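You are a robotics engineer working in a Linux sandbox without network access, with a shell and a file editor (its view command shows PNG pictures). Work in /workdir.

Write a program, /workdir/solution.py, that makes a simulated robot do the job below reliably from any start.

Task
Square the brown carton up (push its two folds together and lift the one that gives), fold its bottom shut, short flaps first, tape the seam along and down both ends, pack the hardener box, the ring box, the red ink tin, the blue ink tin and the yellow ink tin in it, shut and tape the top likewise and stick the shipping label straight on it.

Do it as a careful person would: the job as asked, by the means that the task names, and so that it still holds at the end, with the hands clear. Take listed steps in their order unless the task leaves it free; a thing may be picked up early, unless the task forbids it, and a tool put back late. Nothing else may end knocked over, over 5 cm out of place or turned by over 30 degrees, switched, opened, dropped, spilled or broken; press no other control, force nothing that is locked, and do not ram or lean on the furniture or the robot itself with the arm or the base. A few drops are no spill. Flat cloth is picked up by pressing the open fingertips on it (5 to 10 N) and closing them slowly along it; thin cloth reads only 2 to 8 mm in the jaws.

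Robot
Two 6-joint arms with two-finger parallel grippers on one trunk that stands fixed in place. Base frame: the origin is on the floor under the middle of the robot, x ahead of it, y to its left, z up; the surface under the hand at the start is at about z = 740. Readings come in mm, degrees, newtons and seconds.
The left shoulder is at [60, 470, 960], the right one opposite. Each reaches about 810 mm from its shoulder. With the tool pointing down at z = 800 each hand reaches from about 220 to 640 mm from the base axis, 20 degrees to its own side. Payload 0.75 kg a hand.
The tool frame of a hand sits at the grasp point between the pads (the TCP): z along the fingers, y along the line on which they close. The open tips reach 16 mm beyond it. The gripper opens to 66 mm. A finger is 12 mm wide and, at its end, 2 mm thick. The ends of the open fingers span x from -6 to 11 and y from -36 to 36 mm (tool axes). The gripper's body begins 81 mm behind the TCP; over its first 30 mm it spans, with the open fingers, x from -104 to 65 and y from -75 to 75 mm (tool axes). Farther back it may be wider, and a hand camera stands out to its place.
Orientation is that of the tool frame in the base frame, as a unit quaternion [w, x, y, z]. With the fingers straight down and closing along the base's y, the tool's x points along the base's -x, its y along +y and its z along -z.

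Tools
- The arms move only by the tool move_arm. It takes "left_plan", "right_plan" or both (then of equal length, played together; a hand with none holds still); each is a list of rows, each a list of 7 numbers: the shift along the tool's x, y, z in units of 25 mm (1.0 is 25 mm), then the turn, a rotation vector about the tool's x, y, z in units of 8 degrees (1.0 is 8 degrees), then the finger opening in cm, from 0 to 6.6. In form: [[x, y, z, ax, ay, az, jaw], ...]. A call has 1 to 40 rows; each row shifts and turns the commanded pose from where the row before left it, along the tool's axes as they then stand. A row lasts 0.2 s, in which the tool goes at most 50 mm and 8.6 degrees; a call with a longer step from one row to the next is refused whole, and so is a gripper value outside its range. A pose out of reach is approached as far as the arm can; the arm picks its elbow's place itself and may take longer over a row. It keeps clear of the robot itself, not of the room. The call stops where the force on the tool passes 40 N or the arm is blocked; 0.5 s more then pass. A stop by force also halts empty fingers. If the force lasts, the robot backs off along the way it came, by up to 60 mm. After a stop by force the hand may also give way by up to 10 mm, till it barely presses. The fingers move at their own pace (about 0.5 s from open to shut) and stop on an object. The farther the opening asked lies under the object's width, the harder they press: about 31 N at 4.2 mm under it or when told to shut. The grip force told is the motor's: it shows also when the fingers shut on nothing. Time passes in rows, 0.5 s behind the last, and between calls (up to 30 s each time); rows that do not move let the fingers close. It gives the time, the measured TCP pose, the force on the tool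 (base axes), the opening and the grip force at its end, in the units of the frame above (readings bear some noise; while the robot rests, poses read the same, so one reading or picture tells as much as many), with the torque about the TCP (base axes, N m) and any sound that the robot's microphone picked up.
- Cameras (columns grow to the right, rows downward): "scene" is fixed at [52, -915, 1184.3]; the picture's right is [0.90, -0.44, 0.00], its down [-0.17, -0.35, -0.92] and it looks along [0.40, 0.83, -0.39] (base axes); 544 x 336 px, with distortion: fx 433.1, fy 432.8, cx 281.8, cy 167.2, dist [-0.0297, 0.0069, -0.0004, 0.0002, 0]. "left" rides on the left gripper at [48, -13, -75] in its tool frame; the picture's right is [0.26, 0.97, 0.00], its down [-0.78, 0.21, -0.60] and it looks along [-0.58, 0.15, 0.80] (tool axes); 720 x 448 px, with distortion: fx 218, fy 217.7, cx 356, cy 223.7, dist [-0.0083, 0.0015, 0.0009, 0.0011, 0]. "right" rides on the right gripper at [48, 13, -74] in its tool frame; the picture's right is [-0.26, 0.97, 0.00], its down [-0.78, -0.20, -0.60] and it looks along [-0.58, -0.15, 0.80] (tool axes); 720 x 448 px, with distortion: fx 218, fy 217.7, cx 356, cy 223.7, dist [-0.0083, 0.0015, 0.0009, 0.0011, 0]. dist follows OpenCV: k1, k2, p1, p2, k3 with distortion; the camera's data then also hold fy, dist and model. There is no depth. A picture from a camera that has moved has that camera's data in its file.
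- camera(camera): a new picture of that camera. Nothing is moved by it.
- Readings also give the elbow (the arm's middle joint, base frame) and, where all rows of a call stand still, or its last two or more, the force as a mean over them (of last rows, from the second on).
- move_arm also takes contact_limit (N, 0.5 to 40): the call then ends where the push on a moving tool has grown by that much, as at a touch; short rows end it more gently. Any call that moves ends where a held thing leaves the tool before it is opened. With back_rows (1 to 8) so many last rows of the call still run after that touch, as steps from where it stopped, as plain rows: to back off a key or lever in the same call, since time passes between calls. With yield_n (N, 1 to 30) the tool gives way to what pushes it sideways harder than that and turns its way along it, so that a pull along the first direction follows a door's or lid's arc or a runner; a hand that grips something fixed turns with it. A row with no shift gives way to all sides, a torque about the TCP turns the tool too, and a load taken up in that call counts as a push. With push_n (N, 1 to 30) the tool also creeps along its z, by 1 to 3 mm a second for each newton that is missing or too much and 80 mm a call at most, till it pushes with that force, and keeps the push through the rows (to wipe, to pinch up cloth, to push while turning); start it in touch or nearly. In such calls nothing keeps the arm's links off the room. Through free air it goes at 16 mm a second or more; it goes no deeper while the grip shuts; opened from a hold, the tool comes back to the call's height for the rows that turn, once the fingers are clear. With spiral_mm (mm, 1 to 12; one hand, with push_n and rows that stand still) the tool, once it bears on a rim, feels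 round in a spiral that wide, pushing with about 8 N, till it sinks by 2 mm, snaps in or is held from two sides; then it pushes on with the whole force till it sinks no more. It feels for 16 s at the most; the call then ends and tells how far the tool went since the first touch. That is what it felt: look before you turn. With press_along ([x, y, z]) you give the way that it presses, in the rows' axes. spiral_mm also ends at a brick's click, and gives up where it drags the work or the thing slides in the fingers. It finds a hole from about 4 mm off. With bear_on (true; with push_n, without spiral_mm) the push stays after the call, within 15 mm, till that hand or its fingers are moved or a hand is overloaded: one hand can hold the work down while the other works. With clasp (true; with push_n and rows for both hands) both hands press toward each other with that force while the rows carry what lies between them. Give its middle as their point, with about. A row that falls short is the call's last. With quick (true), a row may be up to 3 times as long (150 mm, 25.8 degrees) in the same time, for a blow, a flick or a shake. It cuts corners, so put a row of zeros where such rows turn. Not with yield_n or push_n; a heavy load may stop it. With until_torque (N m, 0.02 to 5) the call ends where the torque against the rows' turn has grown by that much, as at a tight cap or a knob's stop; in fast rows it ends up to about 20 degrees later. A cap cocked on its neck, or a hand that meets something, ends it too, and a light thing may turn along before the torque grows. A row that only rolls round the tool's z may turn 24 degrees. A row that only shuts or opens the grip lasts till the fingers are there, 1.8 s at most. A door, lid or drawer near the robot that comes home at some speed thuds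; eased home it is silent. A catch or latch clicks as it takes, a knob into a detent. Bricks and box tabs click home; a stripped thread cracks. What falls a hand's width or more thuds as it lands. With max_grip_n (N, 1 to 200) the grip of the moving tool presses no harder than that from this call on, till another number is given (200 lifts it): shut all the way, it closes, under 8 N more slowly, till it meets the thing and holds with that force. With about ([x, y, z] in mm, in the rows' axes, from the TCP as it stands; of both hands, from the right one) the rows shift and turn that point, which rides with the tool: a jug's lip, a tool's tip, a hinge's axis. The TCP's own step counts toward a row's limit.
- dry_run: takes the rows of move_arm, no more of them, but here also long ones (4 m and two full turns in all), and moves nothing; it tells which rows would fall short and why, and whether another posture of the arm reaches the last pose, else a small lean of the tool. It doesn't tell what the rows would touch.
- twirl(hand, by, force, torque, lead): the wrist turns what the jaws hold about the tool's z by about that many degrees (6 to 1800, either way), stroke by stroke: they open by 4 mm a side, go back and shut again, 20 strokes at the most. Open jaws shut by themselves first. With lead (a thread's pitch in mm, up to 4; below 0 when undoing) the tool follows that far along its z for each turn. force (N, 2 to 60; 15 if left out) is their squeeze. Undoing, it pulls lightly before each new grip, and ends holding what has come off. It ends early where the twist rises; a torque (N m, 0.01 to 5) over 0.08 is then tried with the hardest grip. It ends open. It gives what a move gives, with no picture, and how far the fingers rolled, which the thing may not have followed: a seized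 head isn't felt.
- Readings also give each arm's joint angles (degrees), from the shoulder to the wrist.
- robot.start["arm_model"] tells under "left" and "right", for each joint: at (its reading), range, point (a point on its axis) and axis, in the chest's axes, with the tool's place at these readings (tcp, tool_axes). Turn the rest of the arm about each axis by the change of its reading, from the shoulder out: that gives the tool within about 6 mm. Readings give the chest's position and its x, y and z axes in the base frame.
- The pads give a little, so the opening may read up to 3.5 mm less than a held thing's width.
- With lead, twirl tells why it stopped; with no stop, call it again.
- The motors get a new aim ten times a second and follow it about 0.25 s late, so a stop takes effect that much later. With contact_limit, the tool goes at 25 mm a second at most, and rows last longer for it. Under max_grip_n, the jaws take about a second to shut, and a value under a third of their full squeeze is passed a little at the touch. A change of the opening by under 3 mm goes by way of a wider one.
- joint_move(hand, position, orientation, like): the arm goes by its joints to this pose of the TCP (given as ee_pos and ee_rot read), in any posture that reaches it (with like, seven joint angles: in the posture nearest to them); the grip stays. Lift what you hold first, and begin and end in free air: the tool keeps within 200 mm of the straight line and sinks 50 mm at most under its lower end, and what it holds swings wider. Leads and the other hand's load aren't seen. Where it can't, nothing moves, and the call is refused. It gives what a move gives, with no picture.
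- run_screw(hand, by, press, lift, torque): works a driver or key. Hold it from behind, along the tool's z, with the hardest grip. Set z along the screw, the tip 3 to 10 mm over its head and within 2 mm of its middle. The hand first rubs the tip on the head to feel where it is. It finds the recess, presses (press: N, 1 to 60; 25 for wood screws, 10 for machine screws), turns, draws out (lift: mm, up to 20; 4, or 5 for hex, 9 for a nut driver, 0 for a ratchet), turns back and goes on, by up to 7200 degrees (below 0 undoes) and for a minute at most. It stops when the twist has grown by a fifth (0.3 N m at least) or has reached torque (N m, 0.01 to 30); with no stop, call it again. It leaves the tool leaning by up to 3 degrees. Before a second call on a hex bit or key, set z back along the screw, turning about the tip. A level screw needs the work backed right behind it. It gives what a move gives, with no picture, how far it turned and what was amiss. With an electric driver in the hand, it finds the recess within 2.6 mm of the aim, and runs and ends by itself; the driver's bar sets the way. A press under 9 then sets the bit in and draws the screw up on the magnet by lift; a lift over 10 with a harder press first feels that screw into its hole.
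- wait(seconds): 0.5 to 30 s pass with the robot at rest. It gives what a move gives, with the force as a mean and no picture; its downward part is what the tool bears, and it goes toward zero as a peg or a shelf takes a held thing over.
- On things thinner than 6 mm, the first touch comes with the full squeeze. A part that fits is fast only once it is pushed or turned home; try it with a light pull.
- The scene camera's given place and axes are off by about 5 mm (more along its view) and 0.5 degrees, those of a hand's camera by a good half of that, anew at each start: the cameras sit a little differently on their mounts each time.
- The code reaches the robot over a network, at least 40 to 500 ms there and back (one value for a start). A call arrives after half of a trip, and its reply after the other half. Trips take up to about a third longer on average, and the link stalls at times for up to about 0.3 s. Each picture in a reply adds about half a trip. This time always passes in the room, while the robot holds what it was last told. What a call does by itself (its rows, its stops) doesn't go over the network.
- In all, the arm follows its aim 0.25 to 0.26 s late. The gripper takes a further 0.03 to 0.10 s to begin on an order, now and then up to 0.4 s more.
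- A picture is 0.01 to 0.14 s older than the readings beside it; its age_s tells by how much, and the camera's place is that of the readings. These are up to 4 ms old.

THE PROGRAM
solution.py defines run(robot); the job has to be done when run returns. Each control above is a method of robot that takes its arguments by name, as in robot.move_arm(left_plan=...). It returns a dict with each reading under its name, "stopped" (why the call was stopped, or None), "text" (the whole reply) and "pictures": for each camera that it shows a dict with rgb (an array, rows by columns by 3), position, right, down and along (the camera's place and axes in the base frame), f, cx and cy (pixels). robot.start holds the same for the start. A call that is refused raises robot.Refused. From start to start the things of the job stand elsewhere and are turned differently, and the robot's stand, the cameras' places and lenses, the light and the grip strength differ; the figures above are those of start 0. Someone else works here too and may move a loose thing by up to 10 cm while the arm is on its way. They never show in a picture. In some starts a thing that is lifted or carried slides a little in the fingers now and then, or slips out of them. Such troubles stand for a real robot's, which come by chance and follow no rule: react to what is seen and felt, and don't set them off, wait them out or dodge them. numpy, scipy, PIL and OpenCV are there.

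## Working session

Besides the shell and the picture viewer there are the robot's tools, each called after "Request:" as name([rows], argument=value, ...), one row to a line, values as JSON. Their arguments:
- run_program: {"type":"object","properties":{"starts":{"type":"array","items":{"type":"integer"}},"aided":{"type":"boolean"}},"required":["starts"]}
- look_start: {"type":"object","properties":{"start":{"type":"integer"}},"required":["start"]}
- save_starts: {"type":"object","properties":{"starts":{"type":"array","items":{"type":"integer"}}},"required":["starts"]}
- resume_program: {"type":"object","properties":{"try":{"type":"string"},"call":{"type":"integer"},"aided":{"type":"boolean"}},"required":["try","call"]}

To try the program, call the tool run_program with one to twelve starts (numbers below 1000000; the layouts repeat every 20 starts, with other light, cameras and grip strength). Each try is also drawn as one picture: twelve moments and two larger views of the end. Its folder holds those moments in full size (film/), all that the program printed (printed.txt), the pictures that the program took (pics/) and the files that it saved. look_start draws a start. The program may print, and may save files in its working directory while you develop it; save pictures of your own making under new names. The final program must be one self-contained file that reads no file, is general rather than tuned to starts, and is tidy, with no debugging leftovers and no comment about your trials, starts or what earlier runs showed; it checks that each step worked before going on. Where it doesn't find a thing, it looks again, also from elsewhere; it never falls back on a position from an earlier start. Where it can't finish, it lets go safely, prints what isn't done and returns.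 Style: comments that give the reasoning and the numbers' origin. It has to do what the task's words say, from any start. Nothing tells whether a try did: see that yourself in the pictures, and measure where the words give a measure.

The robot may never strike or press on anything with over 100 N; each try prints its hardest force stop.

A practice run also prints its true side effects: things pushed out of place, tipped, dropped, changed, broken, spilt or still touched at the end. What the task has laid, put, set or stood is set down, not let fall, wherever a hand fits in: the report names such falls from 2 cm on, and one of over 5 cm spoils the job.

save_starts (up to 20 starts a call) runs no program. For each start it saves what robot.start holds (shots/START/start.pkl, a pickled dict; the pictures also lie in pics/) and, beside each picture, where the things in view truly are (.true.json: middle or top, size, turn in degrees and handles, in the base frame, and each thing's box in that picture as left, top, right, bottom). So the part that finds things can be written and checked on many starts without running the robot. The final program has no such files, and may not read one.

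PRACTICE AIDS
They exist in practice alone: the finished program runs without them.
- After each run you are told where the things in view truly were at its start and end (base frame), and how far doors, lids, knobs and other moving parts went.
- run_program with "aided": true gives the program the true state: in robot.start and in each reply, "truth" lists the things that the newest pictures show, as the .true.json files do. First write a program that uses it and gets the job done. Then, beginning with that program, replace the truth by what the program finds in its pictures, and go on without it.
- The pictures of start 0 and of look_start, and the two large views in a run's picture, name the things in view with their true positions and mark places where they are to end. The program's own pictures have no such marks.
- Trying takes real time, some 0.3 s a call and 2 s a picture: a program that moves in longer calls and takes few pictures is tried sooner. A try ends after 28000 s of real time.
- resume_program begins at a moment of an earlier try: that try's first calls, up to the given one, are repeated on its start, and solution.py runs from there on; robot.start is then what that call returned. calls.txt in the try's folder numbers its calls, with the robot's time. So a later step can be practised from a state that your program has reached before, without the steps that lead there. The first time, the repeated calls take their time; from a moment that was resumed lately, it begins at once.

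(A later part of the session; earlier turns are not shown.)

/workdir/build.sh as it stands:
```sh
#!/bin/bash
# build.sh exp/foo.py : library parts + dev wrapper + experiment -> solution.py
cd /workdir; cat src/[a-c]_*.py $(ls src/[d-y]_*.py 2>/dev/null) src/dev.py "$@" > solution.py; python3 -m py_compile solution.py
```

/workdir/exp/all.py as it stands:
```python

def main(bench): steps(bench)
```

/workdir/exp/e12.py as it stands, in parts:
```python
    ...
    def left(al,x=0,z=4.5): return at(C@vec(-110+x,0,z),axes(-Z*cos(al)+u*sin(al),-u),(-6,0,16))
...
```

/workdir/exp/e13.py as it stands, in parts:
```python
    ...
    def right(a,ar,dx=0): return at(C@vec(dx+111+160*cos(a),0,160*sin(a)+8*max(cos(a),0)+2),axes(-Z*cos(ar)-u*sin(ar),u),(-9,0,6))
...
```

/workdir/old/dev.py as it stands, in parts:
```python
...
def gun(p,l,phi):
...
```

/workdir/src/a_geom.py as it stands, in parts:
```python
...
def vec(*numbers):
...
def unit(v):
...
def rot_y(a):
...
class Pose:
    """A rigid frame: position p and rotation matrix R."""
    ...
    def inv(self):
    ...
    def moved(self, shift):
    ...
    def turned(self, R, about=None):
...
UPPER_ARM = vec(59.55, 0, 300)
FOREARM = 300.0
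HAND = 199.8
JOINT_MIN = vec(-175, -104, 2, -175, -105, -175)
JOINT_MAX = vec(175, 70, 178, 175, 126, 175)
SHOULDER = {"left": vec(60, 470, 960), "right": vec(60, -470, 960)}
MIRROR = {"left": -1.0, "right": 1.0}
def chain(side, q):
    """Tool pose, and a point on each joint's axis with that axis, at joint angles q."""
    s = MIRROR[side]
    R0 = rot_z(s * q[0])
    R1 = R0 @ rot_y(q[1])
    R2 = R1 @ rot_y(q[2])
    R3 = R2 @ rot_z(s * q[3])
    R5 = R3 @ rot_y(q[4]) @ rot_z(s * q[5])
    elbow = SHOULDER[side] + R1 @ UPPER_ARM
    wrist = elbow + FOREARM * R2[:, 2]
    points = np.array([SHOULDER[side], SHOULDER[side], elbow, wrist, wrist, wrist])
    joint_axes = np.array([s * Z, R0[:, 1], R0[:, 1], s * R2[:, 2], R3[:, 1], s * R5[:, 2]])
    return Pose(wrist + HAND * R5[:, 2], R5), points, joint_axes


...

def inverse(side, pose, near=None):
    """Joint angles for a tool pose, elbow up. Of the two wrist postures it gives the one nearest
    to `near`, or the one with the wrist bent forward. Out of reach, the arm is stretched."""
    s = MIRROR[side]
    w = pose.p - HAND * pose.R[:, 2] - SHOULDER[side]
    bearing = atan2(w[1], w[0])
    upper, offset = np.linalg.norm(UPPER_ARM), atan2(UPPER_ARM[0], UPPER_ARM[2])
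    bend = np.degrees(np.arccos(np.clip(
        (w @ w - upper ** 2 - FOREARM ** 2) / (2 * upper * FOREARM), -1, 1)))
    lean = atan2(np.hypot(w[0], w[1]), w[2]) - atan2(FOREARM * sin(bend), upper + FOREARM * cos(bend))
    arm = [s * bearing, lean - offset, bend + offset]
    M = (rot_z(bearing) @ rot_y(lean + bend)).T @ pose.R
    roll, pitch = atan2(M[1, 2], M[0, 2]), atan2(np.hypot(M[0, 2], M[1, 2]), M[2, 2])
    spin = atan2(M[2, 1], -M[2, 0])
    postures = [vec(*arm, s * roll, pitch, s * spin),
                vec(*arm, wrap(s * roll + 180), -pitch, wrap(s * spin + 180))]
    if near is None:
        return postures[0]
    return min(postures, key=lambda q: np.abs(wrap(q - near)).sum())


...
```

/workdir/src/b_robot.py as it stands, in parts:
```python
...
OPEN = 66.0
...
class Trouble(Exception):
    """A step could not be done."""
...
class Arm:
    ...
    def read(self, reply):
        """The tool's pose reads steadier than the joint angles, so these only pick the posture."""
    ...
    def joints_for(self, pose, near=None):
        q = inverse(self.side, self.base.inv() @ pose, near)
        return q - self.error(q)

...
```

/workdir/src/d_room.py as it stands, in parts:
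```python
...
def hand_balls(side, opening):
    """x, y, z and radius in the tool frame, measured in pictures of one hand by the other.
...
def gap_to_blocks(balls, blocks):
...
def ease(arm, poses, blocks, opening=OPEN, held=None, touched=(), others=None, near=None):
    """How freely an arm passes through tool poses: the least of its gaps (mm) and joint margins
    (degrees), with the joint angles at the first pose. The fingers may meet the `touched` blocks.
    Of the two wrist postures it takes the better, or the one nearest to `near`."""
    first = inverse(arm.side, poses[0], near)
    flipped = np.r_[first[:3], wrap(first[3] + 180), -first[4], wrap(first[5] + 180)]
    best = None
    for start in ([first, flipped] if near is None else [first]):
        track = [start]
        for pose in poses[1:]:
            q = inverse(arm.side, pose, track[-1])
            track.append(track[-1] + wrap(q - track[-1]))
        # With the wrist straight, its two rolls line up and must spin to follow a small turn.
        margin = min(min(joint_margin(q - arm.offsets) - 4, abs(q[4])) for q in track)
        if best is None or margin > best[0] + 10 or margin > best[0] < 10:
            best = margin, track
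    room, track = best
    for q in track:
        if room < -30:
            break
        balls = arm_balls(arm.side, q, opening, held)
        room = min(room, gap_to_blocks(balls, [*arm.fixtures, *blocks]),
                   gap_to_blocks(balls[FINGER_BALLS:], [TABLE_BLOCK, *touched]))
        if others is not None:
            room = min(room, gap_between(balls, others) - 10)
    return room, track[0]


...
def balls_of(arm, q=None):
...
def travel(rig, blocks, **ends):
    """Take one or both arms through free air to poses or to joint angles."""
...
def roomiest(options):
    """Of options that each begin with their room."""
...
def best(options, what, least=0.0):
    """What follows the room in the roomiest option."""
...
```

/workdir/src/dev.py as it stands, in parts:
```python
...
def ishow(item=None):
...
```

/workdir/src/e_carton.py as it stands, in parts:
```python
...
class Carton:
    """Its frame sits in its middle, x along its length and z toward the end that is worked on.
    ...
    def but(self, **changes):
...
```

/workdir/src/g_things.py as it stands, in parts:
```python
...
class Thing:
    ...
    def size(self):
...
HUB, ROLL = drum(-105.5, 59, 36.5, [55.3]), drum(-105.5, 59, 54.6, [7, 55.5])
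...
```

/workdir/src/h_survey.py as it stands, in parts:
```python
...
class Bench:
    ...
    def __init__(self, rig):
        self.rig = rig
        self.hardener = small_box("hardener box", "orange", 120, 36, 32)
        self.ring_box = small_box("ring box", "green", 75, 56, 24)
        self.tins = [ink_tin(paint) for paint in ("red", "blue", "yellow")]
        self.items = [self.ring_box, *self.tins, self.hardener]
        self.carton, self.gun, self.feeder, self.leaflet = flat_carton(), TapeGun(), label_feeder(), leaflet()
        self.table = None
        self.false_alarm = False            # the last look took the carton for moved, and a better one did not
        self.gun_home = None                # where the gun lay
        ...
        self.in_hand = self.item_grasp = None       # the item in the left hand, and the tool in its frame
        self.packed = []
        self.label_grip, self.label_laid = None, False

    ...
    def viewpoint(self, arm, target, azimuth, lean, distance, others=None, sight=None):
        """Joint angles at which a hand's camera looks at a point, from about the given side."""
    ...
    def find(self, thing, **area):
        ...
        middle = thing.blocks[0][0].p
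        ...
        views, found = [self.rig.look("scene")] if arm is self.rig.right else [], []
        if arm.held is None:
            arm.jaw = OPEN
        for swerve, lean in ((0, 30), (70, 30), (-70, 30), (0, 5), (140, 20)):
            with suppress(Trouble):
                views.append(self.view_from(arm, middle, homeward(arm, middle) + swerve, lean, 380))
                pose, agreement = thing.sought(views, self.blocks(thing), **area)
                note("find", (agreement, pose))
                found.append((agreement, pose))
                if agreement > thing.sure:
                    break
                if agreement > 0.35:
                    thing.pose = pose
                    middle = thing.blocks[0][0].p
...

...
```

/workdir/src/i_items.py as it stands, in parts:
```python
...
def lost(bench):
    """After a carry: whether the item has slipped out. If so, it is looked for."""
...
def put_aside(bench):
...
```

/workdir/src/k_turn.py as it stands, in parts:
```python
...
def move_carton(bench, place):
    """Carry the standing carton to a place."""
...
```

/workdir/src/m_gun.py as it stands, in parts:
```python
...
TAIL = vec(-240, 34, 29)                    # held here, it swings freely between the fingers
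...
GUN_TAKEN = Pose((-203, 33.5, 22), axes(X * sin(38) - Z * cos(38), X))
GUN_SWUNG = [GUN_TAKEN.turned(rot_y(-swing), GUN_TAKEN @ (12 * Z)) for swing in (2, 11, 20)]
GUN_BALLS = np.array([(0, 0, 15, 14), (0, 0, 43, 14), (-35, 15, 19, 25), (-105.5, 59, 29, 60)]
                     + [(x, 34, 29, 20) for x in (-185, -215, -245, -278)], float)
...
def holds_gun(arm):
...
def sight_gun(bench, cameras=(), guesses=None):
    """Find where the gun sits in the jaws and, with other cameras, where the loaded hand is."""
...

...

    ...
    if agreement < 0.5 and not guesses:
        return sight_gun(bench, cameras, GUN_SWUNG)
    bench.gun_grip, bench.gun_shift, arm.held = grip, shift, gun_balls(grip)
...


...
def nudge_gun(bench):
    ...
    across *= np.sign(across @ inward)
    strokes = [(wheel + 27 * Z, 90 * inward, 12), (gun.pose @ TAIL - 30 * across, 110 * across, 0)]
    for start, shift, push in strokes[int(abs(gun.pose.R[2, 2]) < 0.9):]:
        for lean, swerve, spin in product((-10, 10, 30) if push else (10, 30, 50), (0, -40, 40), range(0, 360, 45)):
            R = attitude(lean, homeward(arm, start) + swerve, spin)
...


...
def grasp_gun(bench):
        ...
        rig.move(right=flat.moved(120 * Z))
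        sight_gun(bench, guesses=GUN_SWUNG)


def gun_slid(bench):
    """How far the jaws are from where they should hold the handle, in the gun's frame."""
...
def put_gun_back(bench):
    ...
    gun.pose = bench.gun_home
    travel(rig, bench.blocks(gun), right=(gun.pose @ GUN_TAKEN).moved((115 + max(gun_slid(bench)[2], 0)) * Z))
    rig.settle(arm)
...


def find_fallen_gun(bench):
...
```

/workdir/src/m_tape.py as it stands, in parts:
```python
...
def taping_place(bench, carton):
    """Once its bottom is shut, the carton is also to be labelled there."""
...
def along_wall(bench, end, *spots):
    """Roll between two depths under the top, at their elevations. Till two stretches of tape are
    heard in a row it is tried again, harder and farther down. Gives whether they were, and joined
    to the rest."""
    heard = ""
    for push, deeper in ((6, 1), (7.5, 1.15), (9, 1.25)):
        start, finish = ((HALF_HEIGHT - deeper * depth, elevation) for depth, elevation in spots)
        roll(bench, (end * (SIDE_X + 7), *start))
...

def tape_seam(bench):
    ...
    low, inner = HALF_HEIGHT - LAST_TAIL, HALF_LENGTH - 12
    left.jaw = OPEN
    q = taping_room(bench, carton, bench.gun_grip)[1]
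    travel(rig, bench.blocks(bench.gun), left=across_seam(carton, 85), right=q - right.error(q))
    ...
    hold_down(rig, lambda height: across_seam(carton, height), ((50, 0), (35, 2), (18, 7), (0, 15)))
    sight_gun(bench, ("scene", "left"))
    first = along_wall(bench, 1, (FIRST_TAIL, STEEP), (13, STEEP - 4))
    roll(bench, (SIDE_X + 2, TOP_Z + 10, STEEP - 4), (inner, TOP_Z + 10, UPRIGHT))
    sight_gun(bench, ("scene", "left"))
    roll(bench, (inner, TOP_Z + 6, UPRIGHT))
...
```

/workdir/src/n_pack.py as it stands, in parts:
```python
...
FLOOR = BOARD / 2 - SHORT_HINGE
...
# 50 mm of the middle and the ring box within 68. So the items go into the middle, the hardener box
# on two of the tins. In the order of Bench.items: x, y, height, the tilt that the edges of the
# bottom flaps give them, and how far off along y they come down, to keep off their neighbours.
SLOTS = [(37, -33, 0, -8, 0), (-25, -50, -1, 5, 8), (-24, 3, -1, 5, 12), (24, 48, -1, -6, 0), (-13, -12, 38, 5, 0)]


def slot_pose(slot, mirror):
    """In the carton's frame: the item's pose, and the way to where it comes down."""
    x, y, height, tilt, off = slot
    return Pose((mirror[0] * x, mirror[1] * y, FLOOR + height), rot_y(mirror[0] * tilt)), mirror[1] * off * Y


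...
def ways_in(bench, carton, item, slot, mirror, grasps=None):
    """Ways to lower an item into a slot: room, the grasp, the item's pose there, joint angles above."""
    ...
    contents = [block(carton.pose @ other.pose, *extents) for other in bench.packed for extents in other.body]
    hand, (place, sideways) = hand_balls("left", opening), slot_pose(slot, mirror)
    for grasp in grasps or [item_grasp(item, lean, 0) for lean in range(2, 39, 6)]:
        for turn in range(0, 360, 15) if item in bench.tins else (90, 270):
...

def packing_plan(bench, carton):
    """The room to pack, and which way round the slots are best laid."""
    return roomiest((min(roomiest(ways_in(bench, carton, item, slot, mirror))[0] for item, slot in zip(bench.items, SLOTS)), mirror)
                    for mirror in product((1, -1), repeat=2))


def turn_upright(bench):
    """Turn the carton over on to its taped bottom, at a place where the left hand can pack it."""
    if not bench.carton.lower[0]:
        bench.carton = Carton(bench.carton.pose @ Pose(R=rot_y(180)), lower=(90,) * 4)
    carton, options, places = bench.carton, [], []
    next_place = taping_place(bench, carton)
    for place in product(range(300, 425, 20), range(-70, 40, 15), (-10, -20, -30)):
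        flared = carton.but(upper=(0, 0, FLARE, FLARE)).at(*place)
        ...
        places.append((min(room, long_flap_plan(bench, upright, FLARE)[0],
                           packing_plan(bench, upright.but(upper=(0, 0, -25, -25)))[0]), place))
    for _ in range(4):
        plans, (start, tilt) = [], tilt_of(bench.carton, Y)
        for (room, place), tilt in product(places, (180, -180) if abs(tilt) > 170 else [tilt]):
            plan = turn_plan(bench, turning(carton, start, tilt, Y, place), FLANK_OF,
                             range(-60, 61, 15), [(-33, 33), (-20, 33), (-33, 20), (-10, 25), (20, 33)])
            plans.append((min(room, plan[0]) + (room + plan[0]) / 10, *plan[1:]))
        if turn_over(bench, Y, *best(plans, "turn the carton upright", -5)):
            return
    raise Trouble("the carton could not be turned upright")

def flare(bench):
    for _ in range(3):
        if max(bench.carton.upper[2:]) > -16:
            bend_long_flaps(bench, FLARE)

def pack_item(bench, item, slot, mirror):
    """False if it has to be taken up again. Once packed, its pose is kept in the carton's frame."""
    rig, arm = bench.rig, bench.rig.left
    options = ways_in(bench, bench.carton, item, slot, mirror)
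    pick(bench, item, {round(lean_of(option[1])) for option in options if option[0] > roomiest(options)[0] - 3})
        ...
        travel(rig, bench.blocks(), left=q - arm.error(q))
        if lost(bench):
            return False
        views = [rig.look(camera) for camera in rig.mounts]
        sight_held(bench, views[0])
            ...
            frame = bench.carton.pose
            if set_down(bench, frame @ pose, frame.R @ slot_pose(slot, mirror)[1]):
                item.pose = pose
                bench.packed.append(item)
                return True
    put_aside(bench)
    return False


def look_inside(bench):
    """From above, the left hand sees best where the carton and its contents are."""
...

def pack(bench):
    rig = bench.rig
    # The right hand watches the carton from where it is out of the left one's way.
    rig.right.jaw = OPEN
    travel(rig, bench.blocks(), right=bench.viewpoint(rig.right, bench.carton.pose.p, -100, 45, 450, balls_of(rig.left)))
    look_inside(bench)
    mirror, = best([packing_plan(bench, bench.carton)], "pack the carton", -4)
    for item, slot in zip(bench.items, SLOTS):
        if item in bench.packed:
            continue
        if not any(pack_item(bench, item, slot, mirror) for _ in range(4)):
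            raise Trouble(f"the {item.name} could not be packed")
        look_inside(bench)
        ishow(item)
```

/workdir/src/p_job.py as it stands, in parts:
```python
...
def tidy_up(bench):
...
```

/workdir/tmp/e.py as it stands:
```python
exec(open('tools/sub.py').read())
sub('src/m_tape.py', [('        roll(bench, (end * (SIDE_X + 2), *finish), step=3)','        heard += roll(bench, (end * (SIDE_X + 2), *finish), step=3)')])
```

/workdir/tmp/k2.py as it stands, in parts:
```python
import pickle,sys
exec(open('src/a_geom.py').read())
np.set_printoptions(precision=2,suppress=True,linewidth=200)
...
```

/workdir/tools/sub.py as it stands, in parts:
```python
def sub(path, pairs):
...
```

```bash
cd /workdir && python3 - <<'E'
exec(open('tools/sub.py').read())
sub('src/a_geom.py',[
('''HAND = 199.8
''','''HAND = 199.8
STRETCHED = np.linalg.norm(UPPER_ARM) + FOREARM
'''),
('''def inverse(side, pose, near=None):''','''def to_wrist(side, pose):
    """From the shoulder to where the wrist must be for a tool pose."""
    return pose.p - HAND * pose.R[:, 2] - SHOULDER[side]


def inverse(side, pose, near=None):'''),
('''    s = MIRROR[side]
    w = pose.p - HAND * pose.R[:, 2] - SHOULDER[side]
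''','''    s, w = MIRROR[side], to_wrist(side, pose)
'''),
])
sub('src/b_robot.py',[
('''        q = inverse(self.side, self.base.inv() @ pose, near)
''','''        """A pose that lies up to 10 mm out of reach is taken as nearly as can be."""
        pose = self.base.inv() @ pose
        out = to_wrist(self.side, pose)
        q = inverse(self.side, pose.moved(-np.clip(np.linalg.norm(out) + 2 - STRETCHED, 0, 12) * unit(out)), near)
'''),
])
sub('src/d_room.py',[
('''    room, track = best
    for q in track:''','''    room, track = best
    room = min(room, *(STRETCHED - np.linalg.norm(to_wrist(arm.side, pose)) for pose in poses))
    for q in track:'''),
('''the least of its gaps (mm) and joint margins
    (degrees), with the joint angles at the first pose. The fingers may meet the `touched` blocks.
    Of the two wrist postures it takes the better, or the one nearest to `near`."""''','''the least of its gaps and spare reach (mm) and
    joint margins (degrees), with the joint angles at the first pose. The fingers may meet the
    `touched` blocks. Of the two wrist postures it takes the better, or the one nearest to `near`."""'''),
])
sub('src/m_gun.py',[
('''GUN_BALLS = ''','''# Should it slide toward the fingertips, it swings farther.
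GUN_SLID = [GUN_TAKEN.turned(rot_y(-swing), GUN_TAKEN @ (12 * Z)).moved(25 * Z) for swing in (5, 25)]
GUN_BALLS = '''),
('''        return sight_gun(bench, cameras, GUN_SWUNG)''','''        return sight_gun(bench, cameras, GUN_SWUNG + GUN_SLID)'''),
('''        sight_gun(bench, guesses=GUN_SWUNG)''','''        sight_gun(bench, guesses=GUN_SWUNG + GUN_SLID)'''),
('''(115 + max(gun_slid(bench)[2], 0))''','''(115 + 2 * max(gun_slid(bench)[2], 0))'''),
('''    strokes = [(wheel + 27 * Z, 90 * inward, 12), (gun.pose @ TAIL - 30 * across, 110 * across, 0)]
    for start, shift, push in strokes[int(abs(gun.pose.R[2, 2]) < 0.9):]:
''','''    top = vec(*wheel[:2], (gun.pose @ ROLL)[:, 2].max() + 2)
    for start, shift, push in (top, 90 * inward, 12), (gun.pose @ TAIL - 30 * across, 110 * across, 0):
'''),
])
sub('src/m_tape.py',[
('''    heard in a row it is tried again, harder and farther down. Gives whether they were, and joined
    to the rest."""
    heard = ""
    for push, deeper in ((6, 1), (7.5, 1.15), (9, 1.25)):
''','''    heard in a row it is tried again: harder, farther down and to either side. Gives whether they
    were, and joined to the rest."""
    heard, shift = "", bench.gun_shift
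    for push, deeper, aside in ((6, 1, 0), (7.5, 1.15, 0), (8.5, 1.2, -12), (8.5, 1.2, 12)):
        bench.gun_shift = shift + aside * bench.carton.pose.R[:, 1]
'''),
('''    left.jaw = OPEN
    q = taping_room''','''    left.jaw, bench.gun_shift = OPEN, np.zeros(3)
    q = taping_room'''),
('''    sight_gun(bench, ("scene", "left"))
    first = along_wall''','''    sight_gun(bench, ("scene", "left"))
    if gun_slid(bench)[2] > 14:
        raise Trouble("the tape gun has slid to the fingertips")
    first = along_wall'''),
])
sub('src/h_survey.py',[
('''        self.packed = []
''','''        self.packed, self.mirror = [], None         # and which way round their slots are laid
'''),
])
sub('src/n_pack.py',[
('''x, y, height, the tilt that the edges of the
# bottom flaps give them, and how far off along y they come down, to keep off their neighbours.
SLOTS = [(37, -33, 0, -8, 0), (-25, -50, -1, 5, 8), (-24, 3, -1, 5, 12), (24, 48, -1, -6, 0), (-13, -12, 38, 5, 0)]
''','''x, y, height, and the tilt that the edges of the
# bottom flaps give them.
SLOTS = [(37, -33, 0, -8), (-25, -50, -1, 5), (-24, 3, -1, 5), (24, 48, -1, -6), (-13, -12, 38, 5)]
'''),
('''    """In the carton's frame: the item's pose, and the way to where it comes down."""
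    x, y, height, tilt, off = slot
    return Pose((mirror[0] * x, mirror[1] * y, FLOOR + height), rot_y(mirror[0] * tilt)), mirror[1] * off * Y
''','''    """An item's pose in the carton's frame."""
    x, y, height, tilt = slot
    return Pose((mirror[0] * x, mirror[1] * y, FLOOR + height), rot_y(mirror[0] * tilt))


def sidestep(bench, item, place):
    """How far to the side of its slot a tin comes down, so as to keep 11 mm off the walls and off
    its neighbours as they were seen: the hand strays by up to 8."""
    blocks = [*Carton(Pose()).rim, *(part for other in bench.packed for part in other.blocks)]
    steps = [vec(x, y, 0) for x, y in product(range(-12, 13, 3), repeat=2)] if item in bench.tins else [np.zeros(3)]
    return max(steps, key=lambda step: min(gap_to_blocks(np.r_[place @ (20 * Z) + step, item.size[1] / 2][None], blocks), 11)
               - np.linalg.norm(step) / 4)
'''),
('''    hand, (place, sideways) = hand_balls("left", opening), slot_pose(slot, mirror)
''','''    hand, place = hand_balls("left", opening), slot_pose(slot, mirror)
    sideways = sidestep(bench, item, place)
'''),
('''    """The room to pack, and which way round the slots are best laid."""
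    return roomiest((min(roomiest(ways_in(bench, carton, item, slot, mirror))[0] for item, slot in zip(bench.items, SLOTS)), mirror)
                    for mirror in product((1, -1), repeat=2))


def turn_upright(bench):
    """Turn the carton over on to its taped bottom, at a place where the left hand can pack it."""
    if not bench.carton.lower[0]:
        bench.carton = Carton(bench.carton.pose @ Pose(R=rot_y(180)), lower=(90,) * 4)
    carton, options, places = bench.carton, [], []
    next_place = taping_place(bench, carton)
''','''    """The room to pack what is left, and which way round the slots are best laid."""
    mirrors = [bench.mirror] if bench.packed else product((1, -1), repeat=2)
    return roomiest((min(roomiest(ways_in(bench, carton, item, slot, mirror))[0] for item, slot in unpacked(bench)), mirror)
                    for mirror in mirrors)


def packing_places(bench):
    """Places where the left hand can pack the carton, each after its room."""
    carton, options, places = bench.carton.but(upper=np.zeros(4)), [], []
    next_place = taping_place(bench, carton)
'''),
('''def packing_plan(bench, carton):''','''def unpacked(bench):
    return [(item, slot) for item, slot in zip(bench.items, SLOTS) if item not in bench.packed]


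def packing_plan(bench, carton):'''),
('''upper=(0, 0, -25, -25)))[0]), place))
    for _ in range(4):''','''upper=(0, 0, -25, -25)))[0]), place))
    return places


def turn_upright(bench):
    """Turn the carton over on to its taped bottom."""
    if not bench.carton.lower[0]:
        bench.carton = Carton(bench.carton.pose @ Pose(R=rot_y(180)), lower=(90,) * 4)
    carton, places = bench.carton, packing_places(bench)
    for _ in range(4):'''),
('''def pack_item(bench, item, slot, mirror):
    """False if it has to be taken up again. Once packed, its pose is kept in the carton's frame."""
    rig, arm = bench.rig, bench.rig.left
''','''def pack_item(bench, item, slot):
    """Once packed, its pose is kept in the carton's frame. If it does not go in, it is put aside."""
    rig, arm, mirror = bench.rig, bench.rig.left, bench.mirror
'''),
('''    for _ in range(4):
        grasp = bench.item_grasp''','''    for _ in range(3):
        grasp = bench.item_grasp'''),
('''        if lost(bench):
            return False
''','''        if lost(bench):
            return
'''),
('''frame.R @ slot_pose(slot, mirror)[1]):
                item.pose = pose
                bench.packed.append(item)
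                return True
    put_aside(bench)
    return False
''','''frame.R @ sidestep(bench, item, pose)):
                item.pose = pose
                bench.packed.append(item)
                return
    put_aside(bench)
'''),
('''def pack(bench):
    rig = bench.rig
    # The right hand watches the carton from where it is out of the left one's way.
    rig.right.jaw = OPEN
    travel(rig, bench.blocks(), right=bench.viewpoint(rig.right, bench.carton.pose.p, -100, 45, 450, balls_of(rig.left)))
    look_inside(bench)
    mirror, = best([packing_plan(bench, bench.carton)], "pack the carton", -4)
    for item, slot in zip(bench.items, SLOTS):
        if item in bench.packed:
            continue
        if not any(pack_item(bench, item, slot, mirror) for _ in range(4)):
            raise Trouble(f"the {item.name} could not be packed")
        look_inside(bench)
        ishow(item)
''','''def watch_carton(bench):
    """The right hand watches from where it is out of the left one's way."""
    rig = bench.rig
    rig.right.jaw = OPEN
    travel(rig, bench.blocks(), right=bench.viewpoint(rig.right, bench.carton.pose.p, -100, 45, 450, balls_of(rig.left)))
    look_inside(bench)


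def pack(bench):
    watch_carton(bench)
    if unpacked(bench):
        plan = packing_plan(bench, bench.carton)
        if plan[0] < 0:
            move_carton(bench, *best(packing_places(bench), "pack the carton", -4))
            watch_carton(bench)
            plan = packing_plan(bench, bench.carton)
        bench.mirror, = best([plan], "pack the carton", -4)
    for item, slot in unpacked(bench):
        for _ in range(3):
            if item not in bench.packed:
                pack_item(bench, item, slot)
                look_inside(bench)
        if item not in bench.packed:
            raise Trouble(f"the {item.name} could not be packed")
'''),
])
sub('src/p_job.py',[
('''        if arm.held is None:
            arm.jaw = min''','''        if arm.held is None and not arm.load:
            arm.jaw = min'''),
('''    with suppress(Trouble):
        if bench.in_hand and not lost(bench):
            put_aside(bench)
    with suppress(Trouble):
        if rig.right.load and not holds_gun(rig.right):
            find_fallen_gun(bench)
        if rig.right.load or bench.tails_heard is not None:
            tidy_up(bench)
''','''    for _ in range(3):      # a thing may slip again while it is being put down
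        with suppress(Trouble):
            if bench.in_hand and not lost(bench):
                put_aside(bench)
        with suppress(Trouble):
            if rig.right.load and not holds_gun(rig.right):
                find_fallen_gun(bench)
            if rig.right.load or bench.tails_heard is not None:
                tidy_up(bench)
        if not (bench.in_hand or rig.right.load):
            return
'''),
('''    for _ in range(4):
        try:
            step(bench)''','''    for _ in range(6):
        try:
            step(bench)'''),
])
E
cat tools/mockall.sh; ./build.sh exp/all.py; time (python3 tools/mock.py -q 0 1 2 3 4 5 6 7 8 9 > tmp/mockA.txt 2>&1 & python3 tools/mock.py -q 10 11 12 13 14 15 16 17 18 19 > tmp/mockB.txt 2>&1; wait)
```

```text
#!/bin/bash
cd /workdir; (python3 tools/mock.py -q 0 1 2 3 4 5 6 7 8 9 > tmp/a.txt & python3 tools/mock.py -q 10 11 12 13 14 15 16 17 18 19 > tmp/b.txt; wait)
cat tmp/a.txt tmp/b.txt | grep -v '^  File\|^    [~a-km-z^]\|^$\|^ *[~^]' | sed 's/mock: robot time//; s/^    low: //' | awk '{printf "%s%s", $0, (/cpu/ ? "\n" : "; ")}'
Still running in the background as job /tmp/bash_jobs.1000/cb6258d09e4c (pid 17100).
```

```bash
cd /workdir; cat /tmp/bash_jobs.1000/cb6258d09e4c/rc 2>/dev/null; wc -l tmp/mockA.txt tmp/mockB.txt; cat tmp/mockA.txt | cut -c1-260 | head -80
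```

```text
  30 tmp/mockA.txt
  37 tmp/mockB.txt
  67 total
    low: take ring box -15.6
    low: take ring box -9.1
    low: way in 5.6
done
0 mock: robot time 844 s, 345 calls, 148 pics, cpu 67.8 s
    low: way in 5.3
    low: take blue ink tin 3.9
    low: way in 0.3
done
1 mock: robot time 809 s, 329 calls, 146 pics, cpu 74.1 s
    low: way in 5.4
    low: way in 0.3
done
2 mock: robot time 830 s, 343 calls, 148 pics, cpu 79.3 s
    low: slide the carton along -0.1
    low: way in 5.3
    low: way in 5.9
done
3 mock: robot time 817 s, 340 calls, 148 pics, cpu 76.0 s
    low: way in 5.4
done
4 mock: robot time 792 s, 326 calls, 146 pics, cpu 81.4 s
    low: way in 5.4
    low: way in 0.1
    low: take the label 5.8
done
5 mock: robot time 828 s, 343 calls, 148 pics, cpu 83.9 s
    low: way in 0.1
done
6 mock: robot time 819 s, 338 calls, 148 pics, cpu 85.3 s
```

```bash
cd /workdir; wc -l src/*.py
```

```text
   180 src/a_geom.py
   281 src/b_robot.py
   122 src/c_view.py
   225 src/d_room.py
   140 src/dev.py
    77 src/e_carton.py
   183 src/f_fit.py
   172 src/g_things.py
   260 src/h_survey.py
   181 src/i_items.py
   179 src/j_square.py
   126 src/k_turn.py
   115 src/l_flaps.py
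   254 src/m_gun.py
   185 src/m_tape.py
   170 src/n_pack.py
   170 src/o_label.py
   106 src/p_job.py
  3126 total
```

```bash
cd /workdir; while [ ! -f /tmp/bash_jobs.1000/cb6258d09e4c/rc ]; do sleep 5; done; tail -n +30 tmp/mockA.txt | cut -c1-200; cat tmp/mockB.txt | cut -c1-200
```

```text
6 mock: robot time 819 s, 338 calls, 148 pics, cpu 85.3 s
    low: way in 5.2
    low: way in 5.8
done
7 mock: robot time 859 s, 355 calls, 150 pics, cpu 88.4 s
    low: take ring box 1.8
    low: slide the carton along 0.0
    low: way in 5.7
    low: way in 0.4
done
8 mock: robot time 851 s, 355 calls, 150 pics, cpu 88.0 s
    low: take ring box 0.2
    low: way in 5.3
    low: way in 5.4
done
9 mock: robot time 796 s, 324 calls, 146 pics, cpu 82.8 s
    low: take ring box -8.0
    low: square the carton up 3.8
    low: turn the carton upright 3.4
    low: way in 5.7
done
10 mock: robot time 793 s, 324 calls, 143 pics, cpu 73.1 s
    low: slide the carton along 5.5
    low: way in 5.6
    low: way in 0.8
done
11 mock: robot time 831 s, 341 calls, 148 pics, cpu 75.8 s
    low: turn the carton upright 5.4
    low: way in 5.5
done
12 mock: robot time 814 s, 331 calls, 146 pics, cpu 71.9 s
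    low: take ring box 4.1
    low: slide the carton along 3.7
    low: way in 5.7
done
13 mock: robot time 863 s, 355 calls, 150 pics, cpu 79.5 s
    low: take ring box 4.3
    low: way in 5.1
    low: way in 5.6
done
14 mock: robot time 777 s, 316 calls, 144 pics, cpu 76.8 s
    low: slide the carton along -4.0
    low: stand the carton on end 5.5
    low: way in 5.6
done
15 mock: robot time 813 s, 331 calls, 146 pics, cpu 87.5 s
    low: take ring box 0.3
    low: square the carton up 3.2
    low: turn the carton upright 0.8
    low: pack the carton 1.2
    low: way in -0.7
done
16 mock: robot time 804 s, 334 calls, 145 pics, cpu 85.6 s
    low: take ring box 2.4
    low: slide the carton along -1.7
    low: way in 5.2
done
17 mock: robot time 838 s, 343 calls, 148 pics, cpu 83.5 s
    low: way in 5.3
    low: way in 5.4
done
18 mock: robot time 806 s, 329 calls, 146 pics, cpu 89.8 s
    low: way in 5.7
done
19 mock: robot time 789 s, 324 calls, 146 pics, cpu 87.1 s
```

```bash
cd /workdir; ./build.sh exp/all.py; wc -l solution.py; mkdir -p keep/src_090; cp src/*.py keep/src_090/
```

```text
3128 solution.py
```

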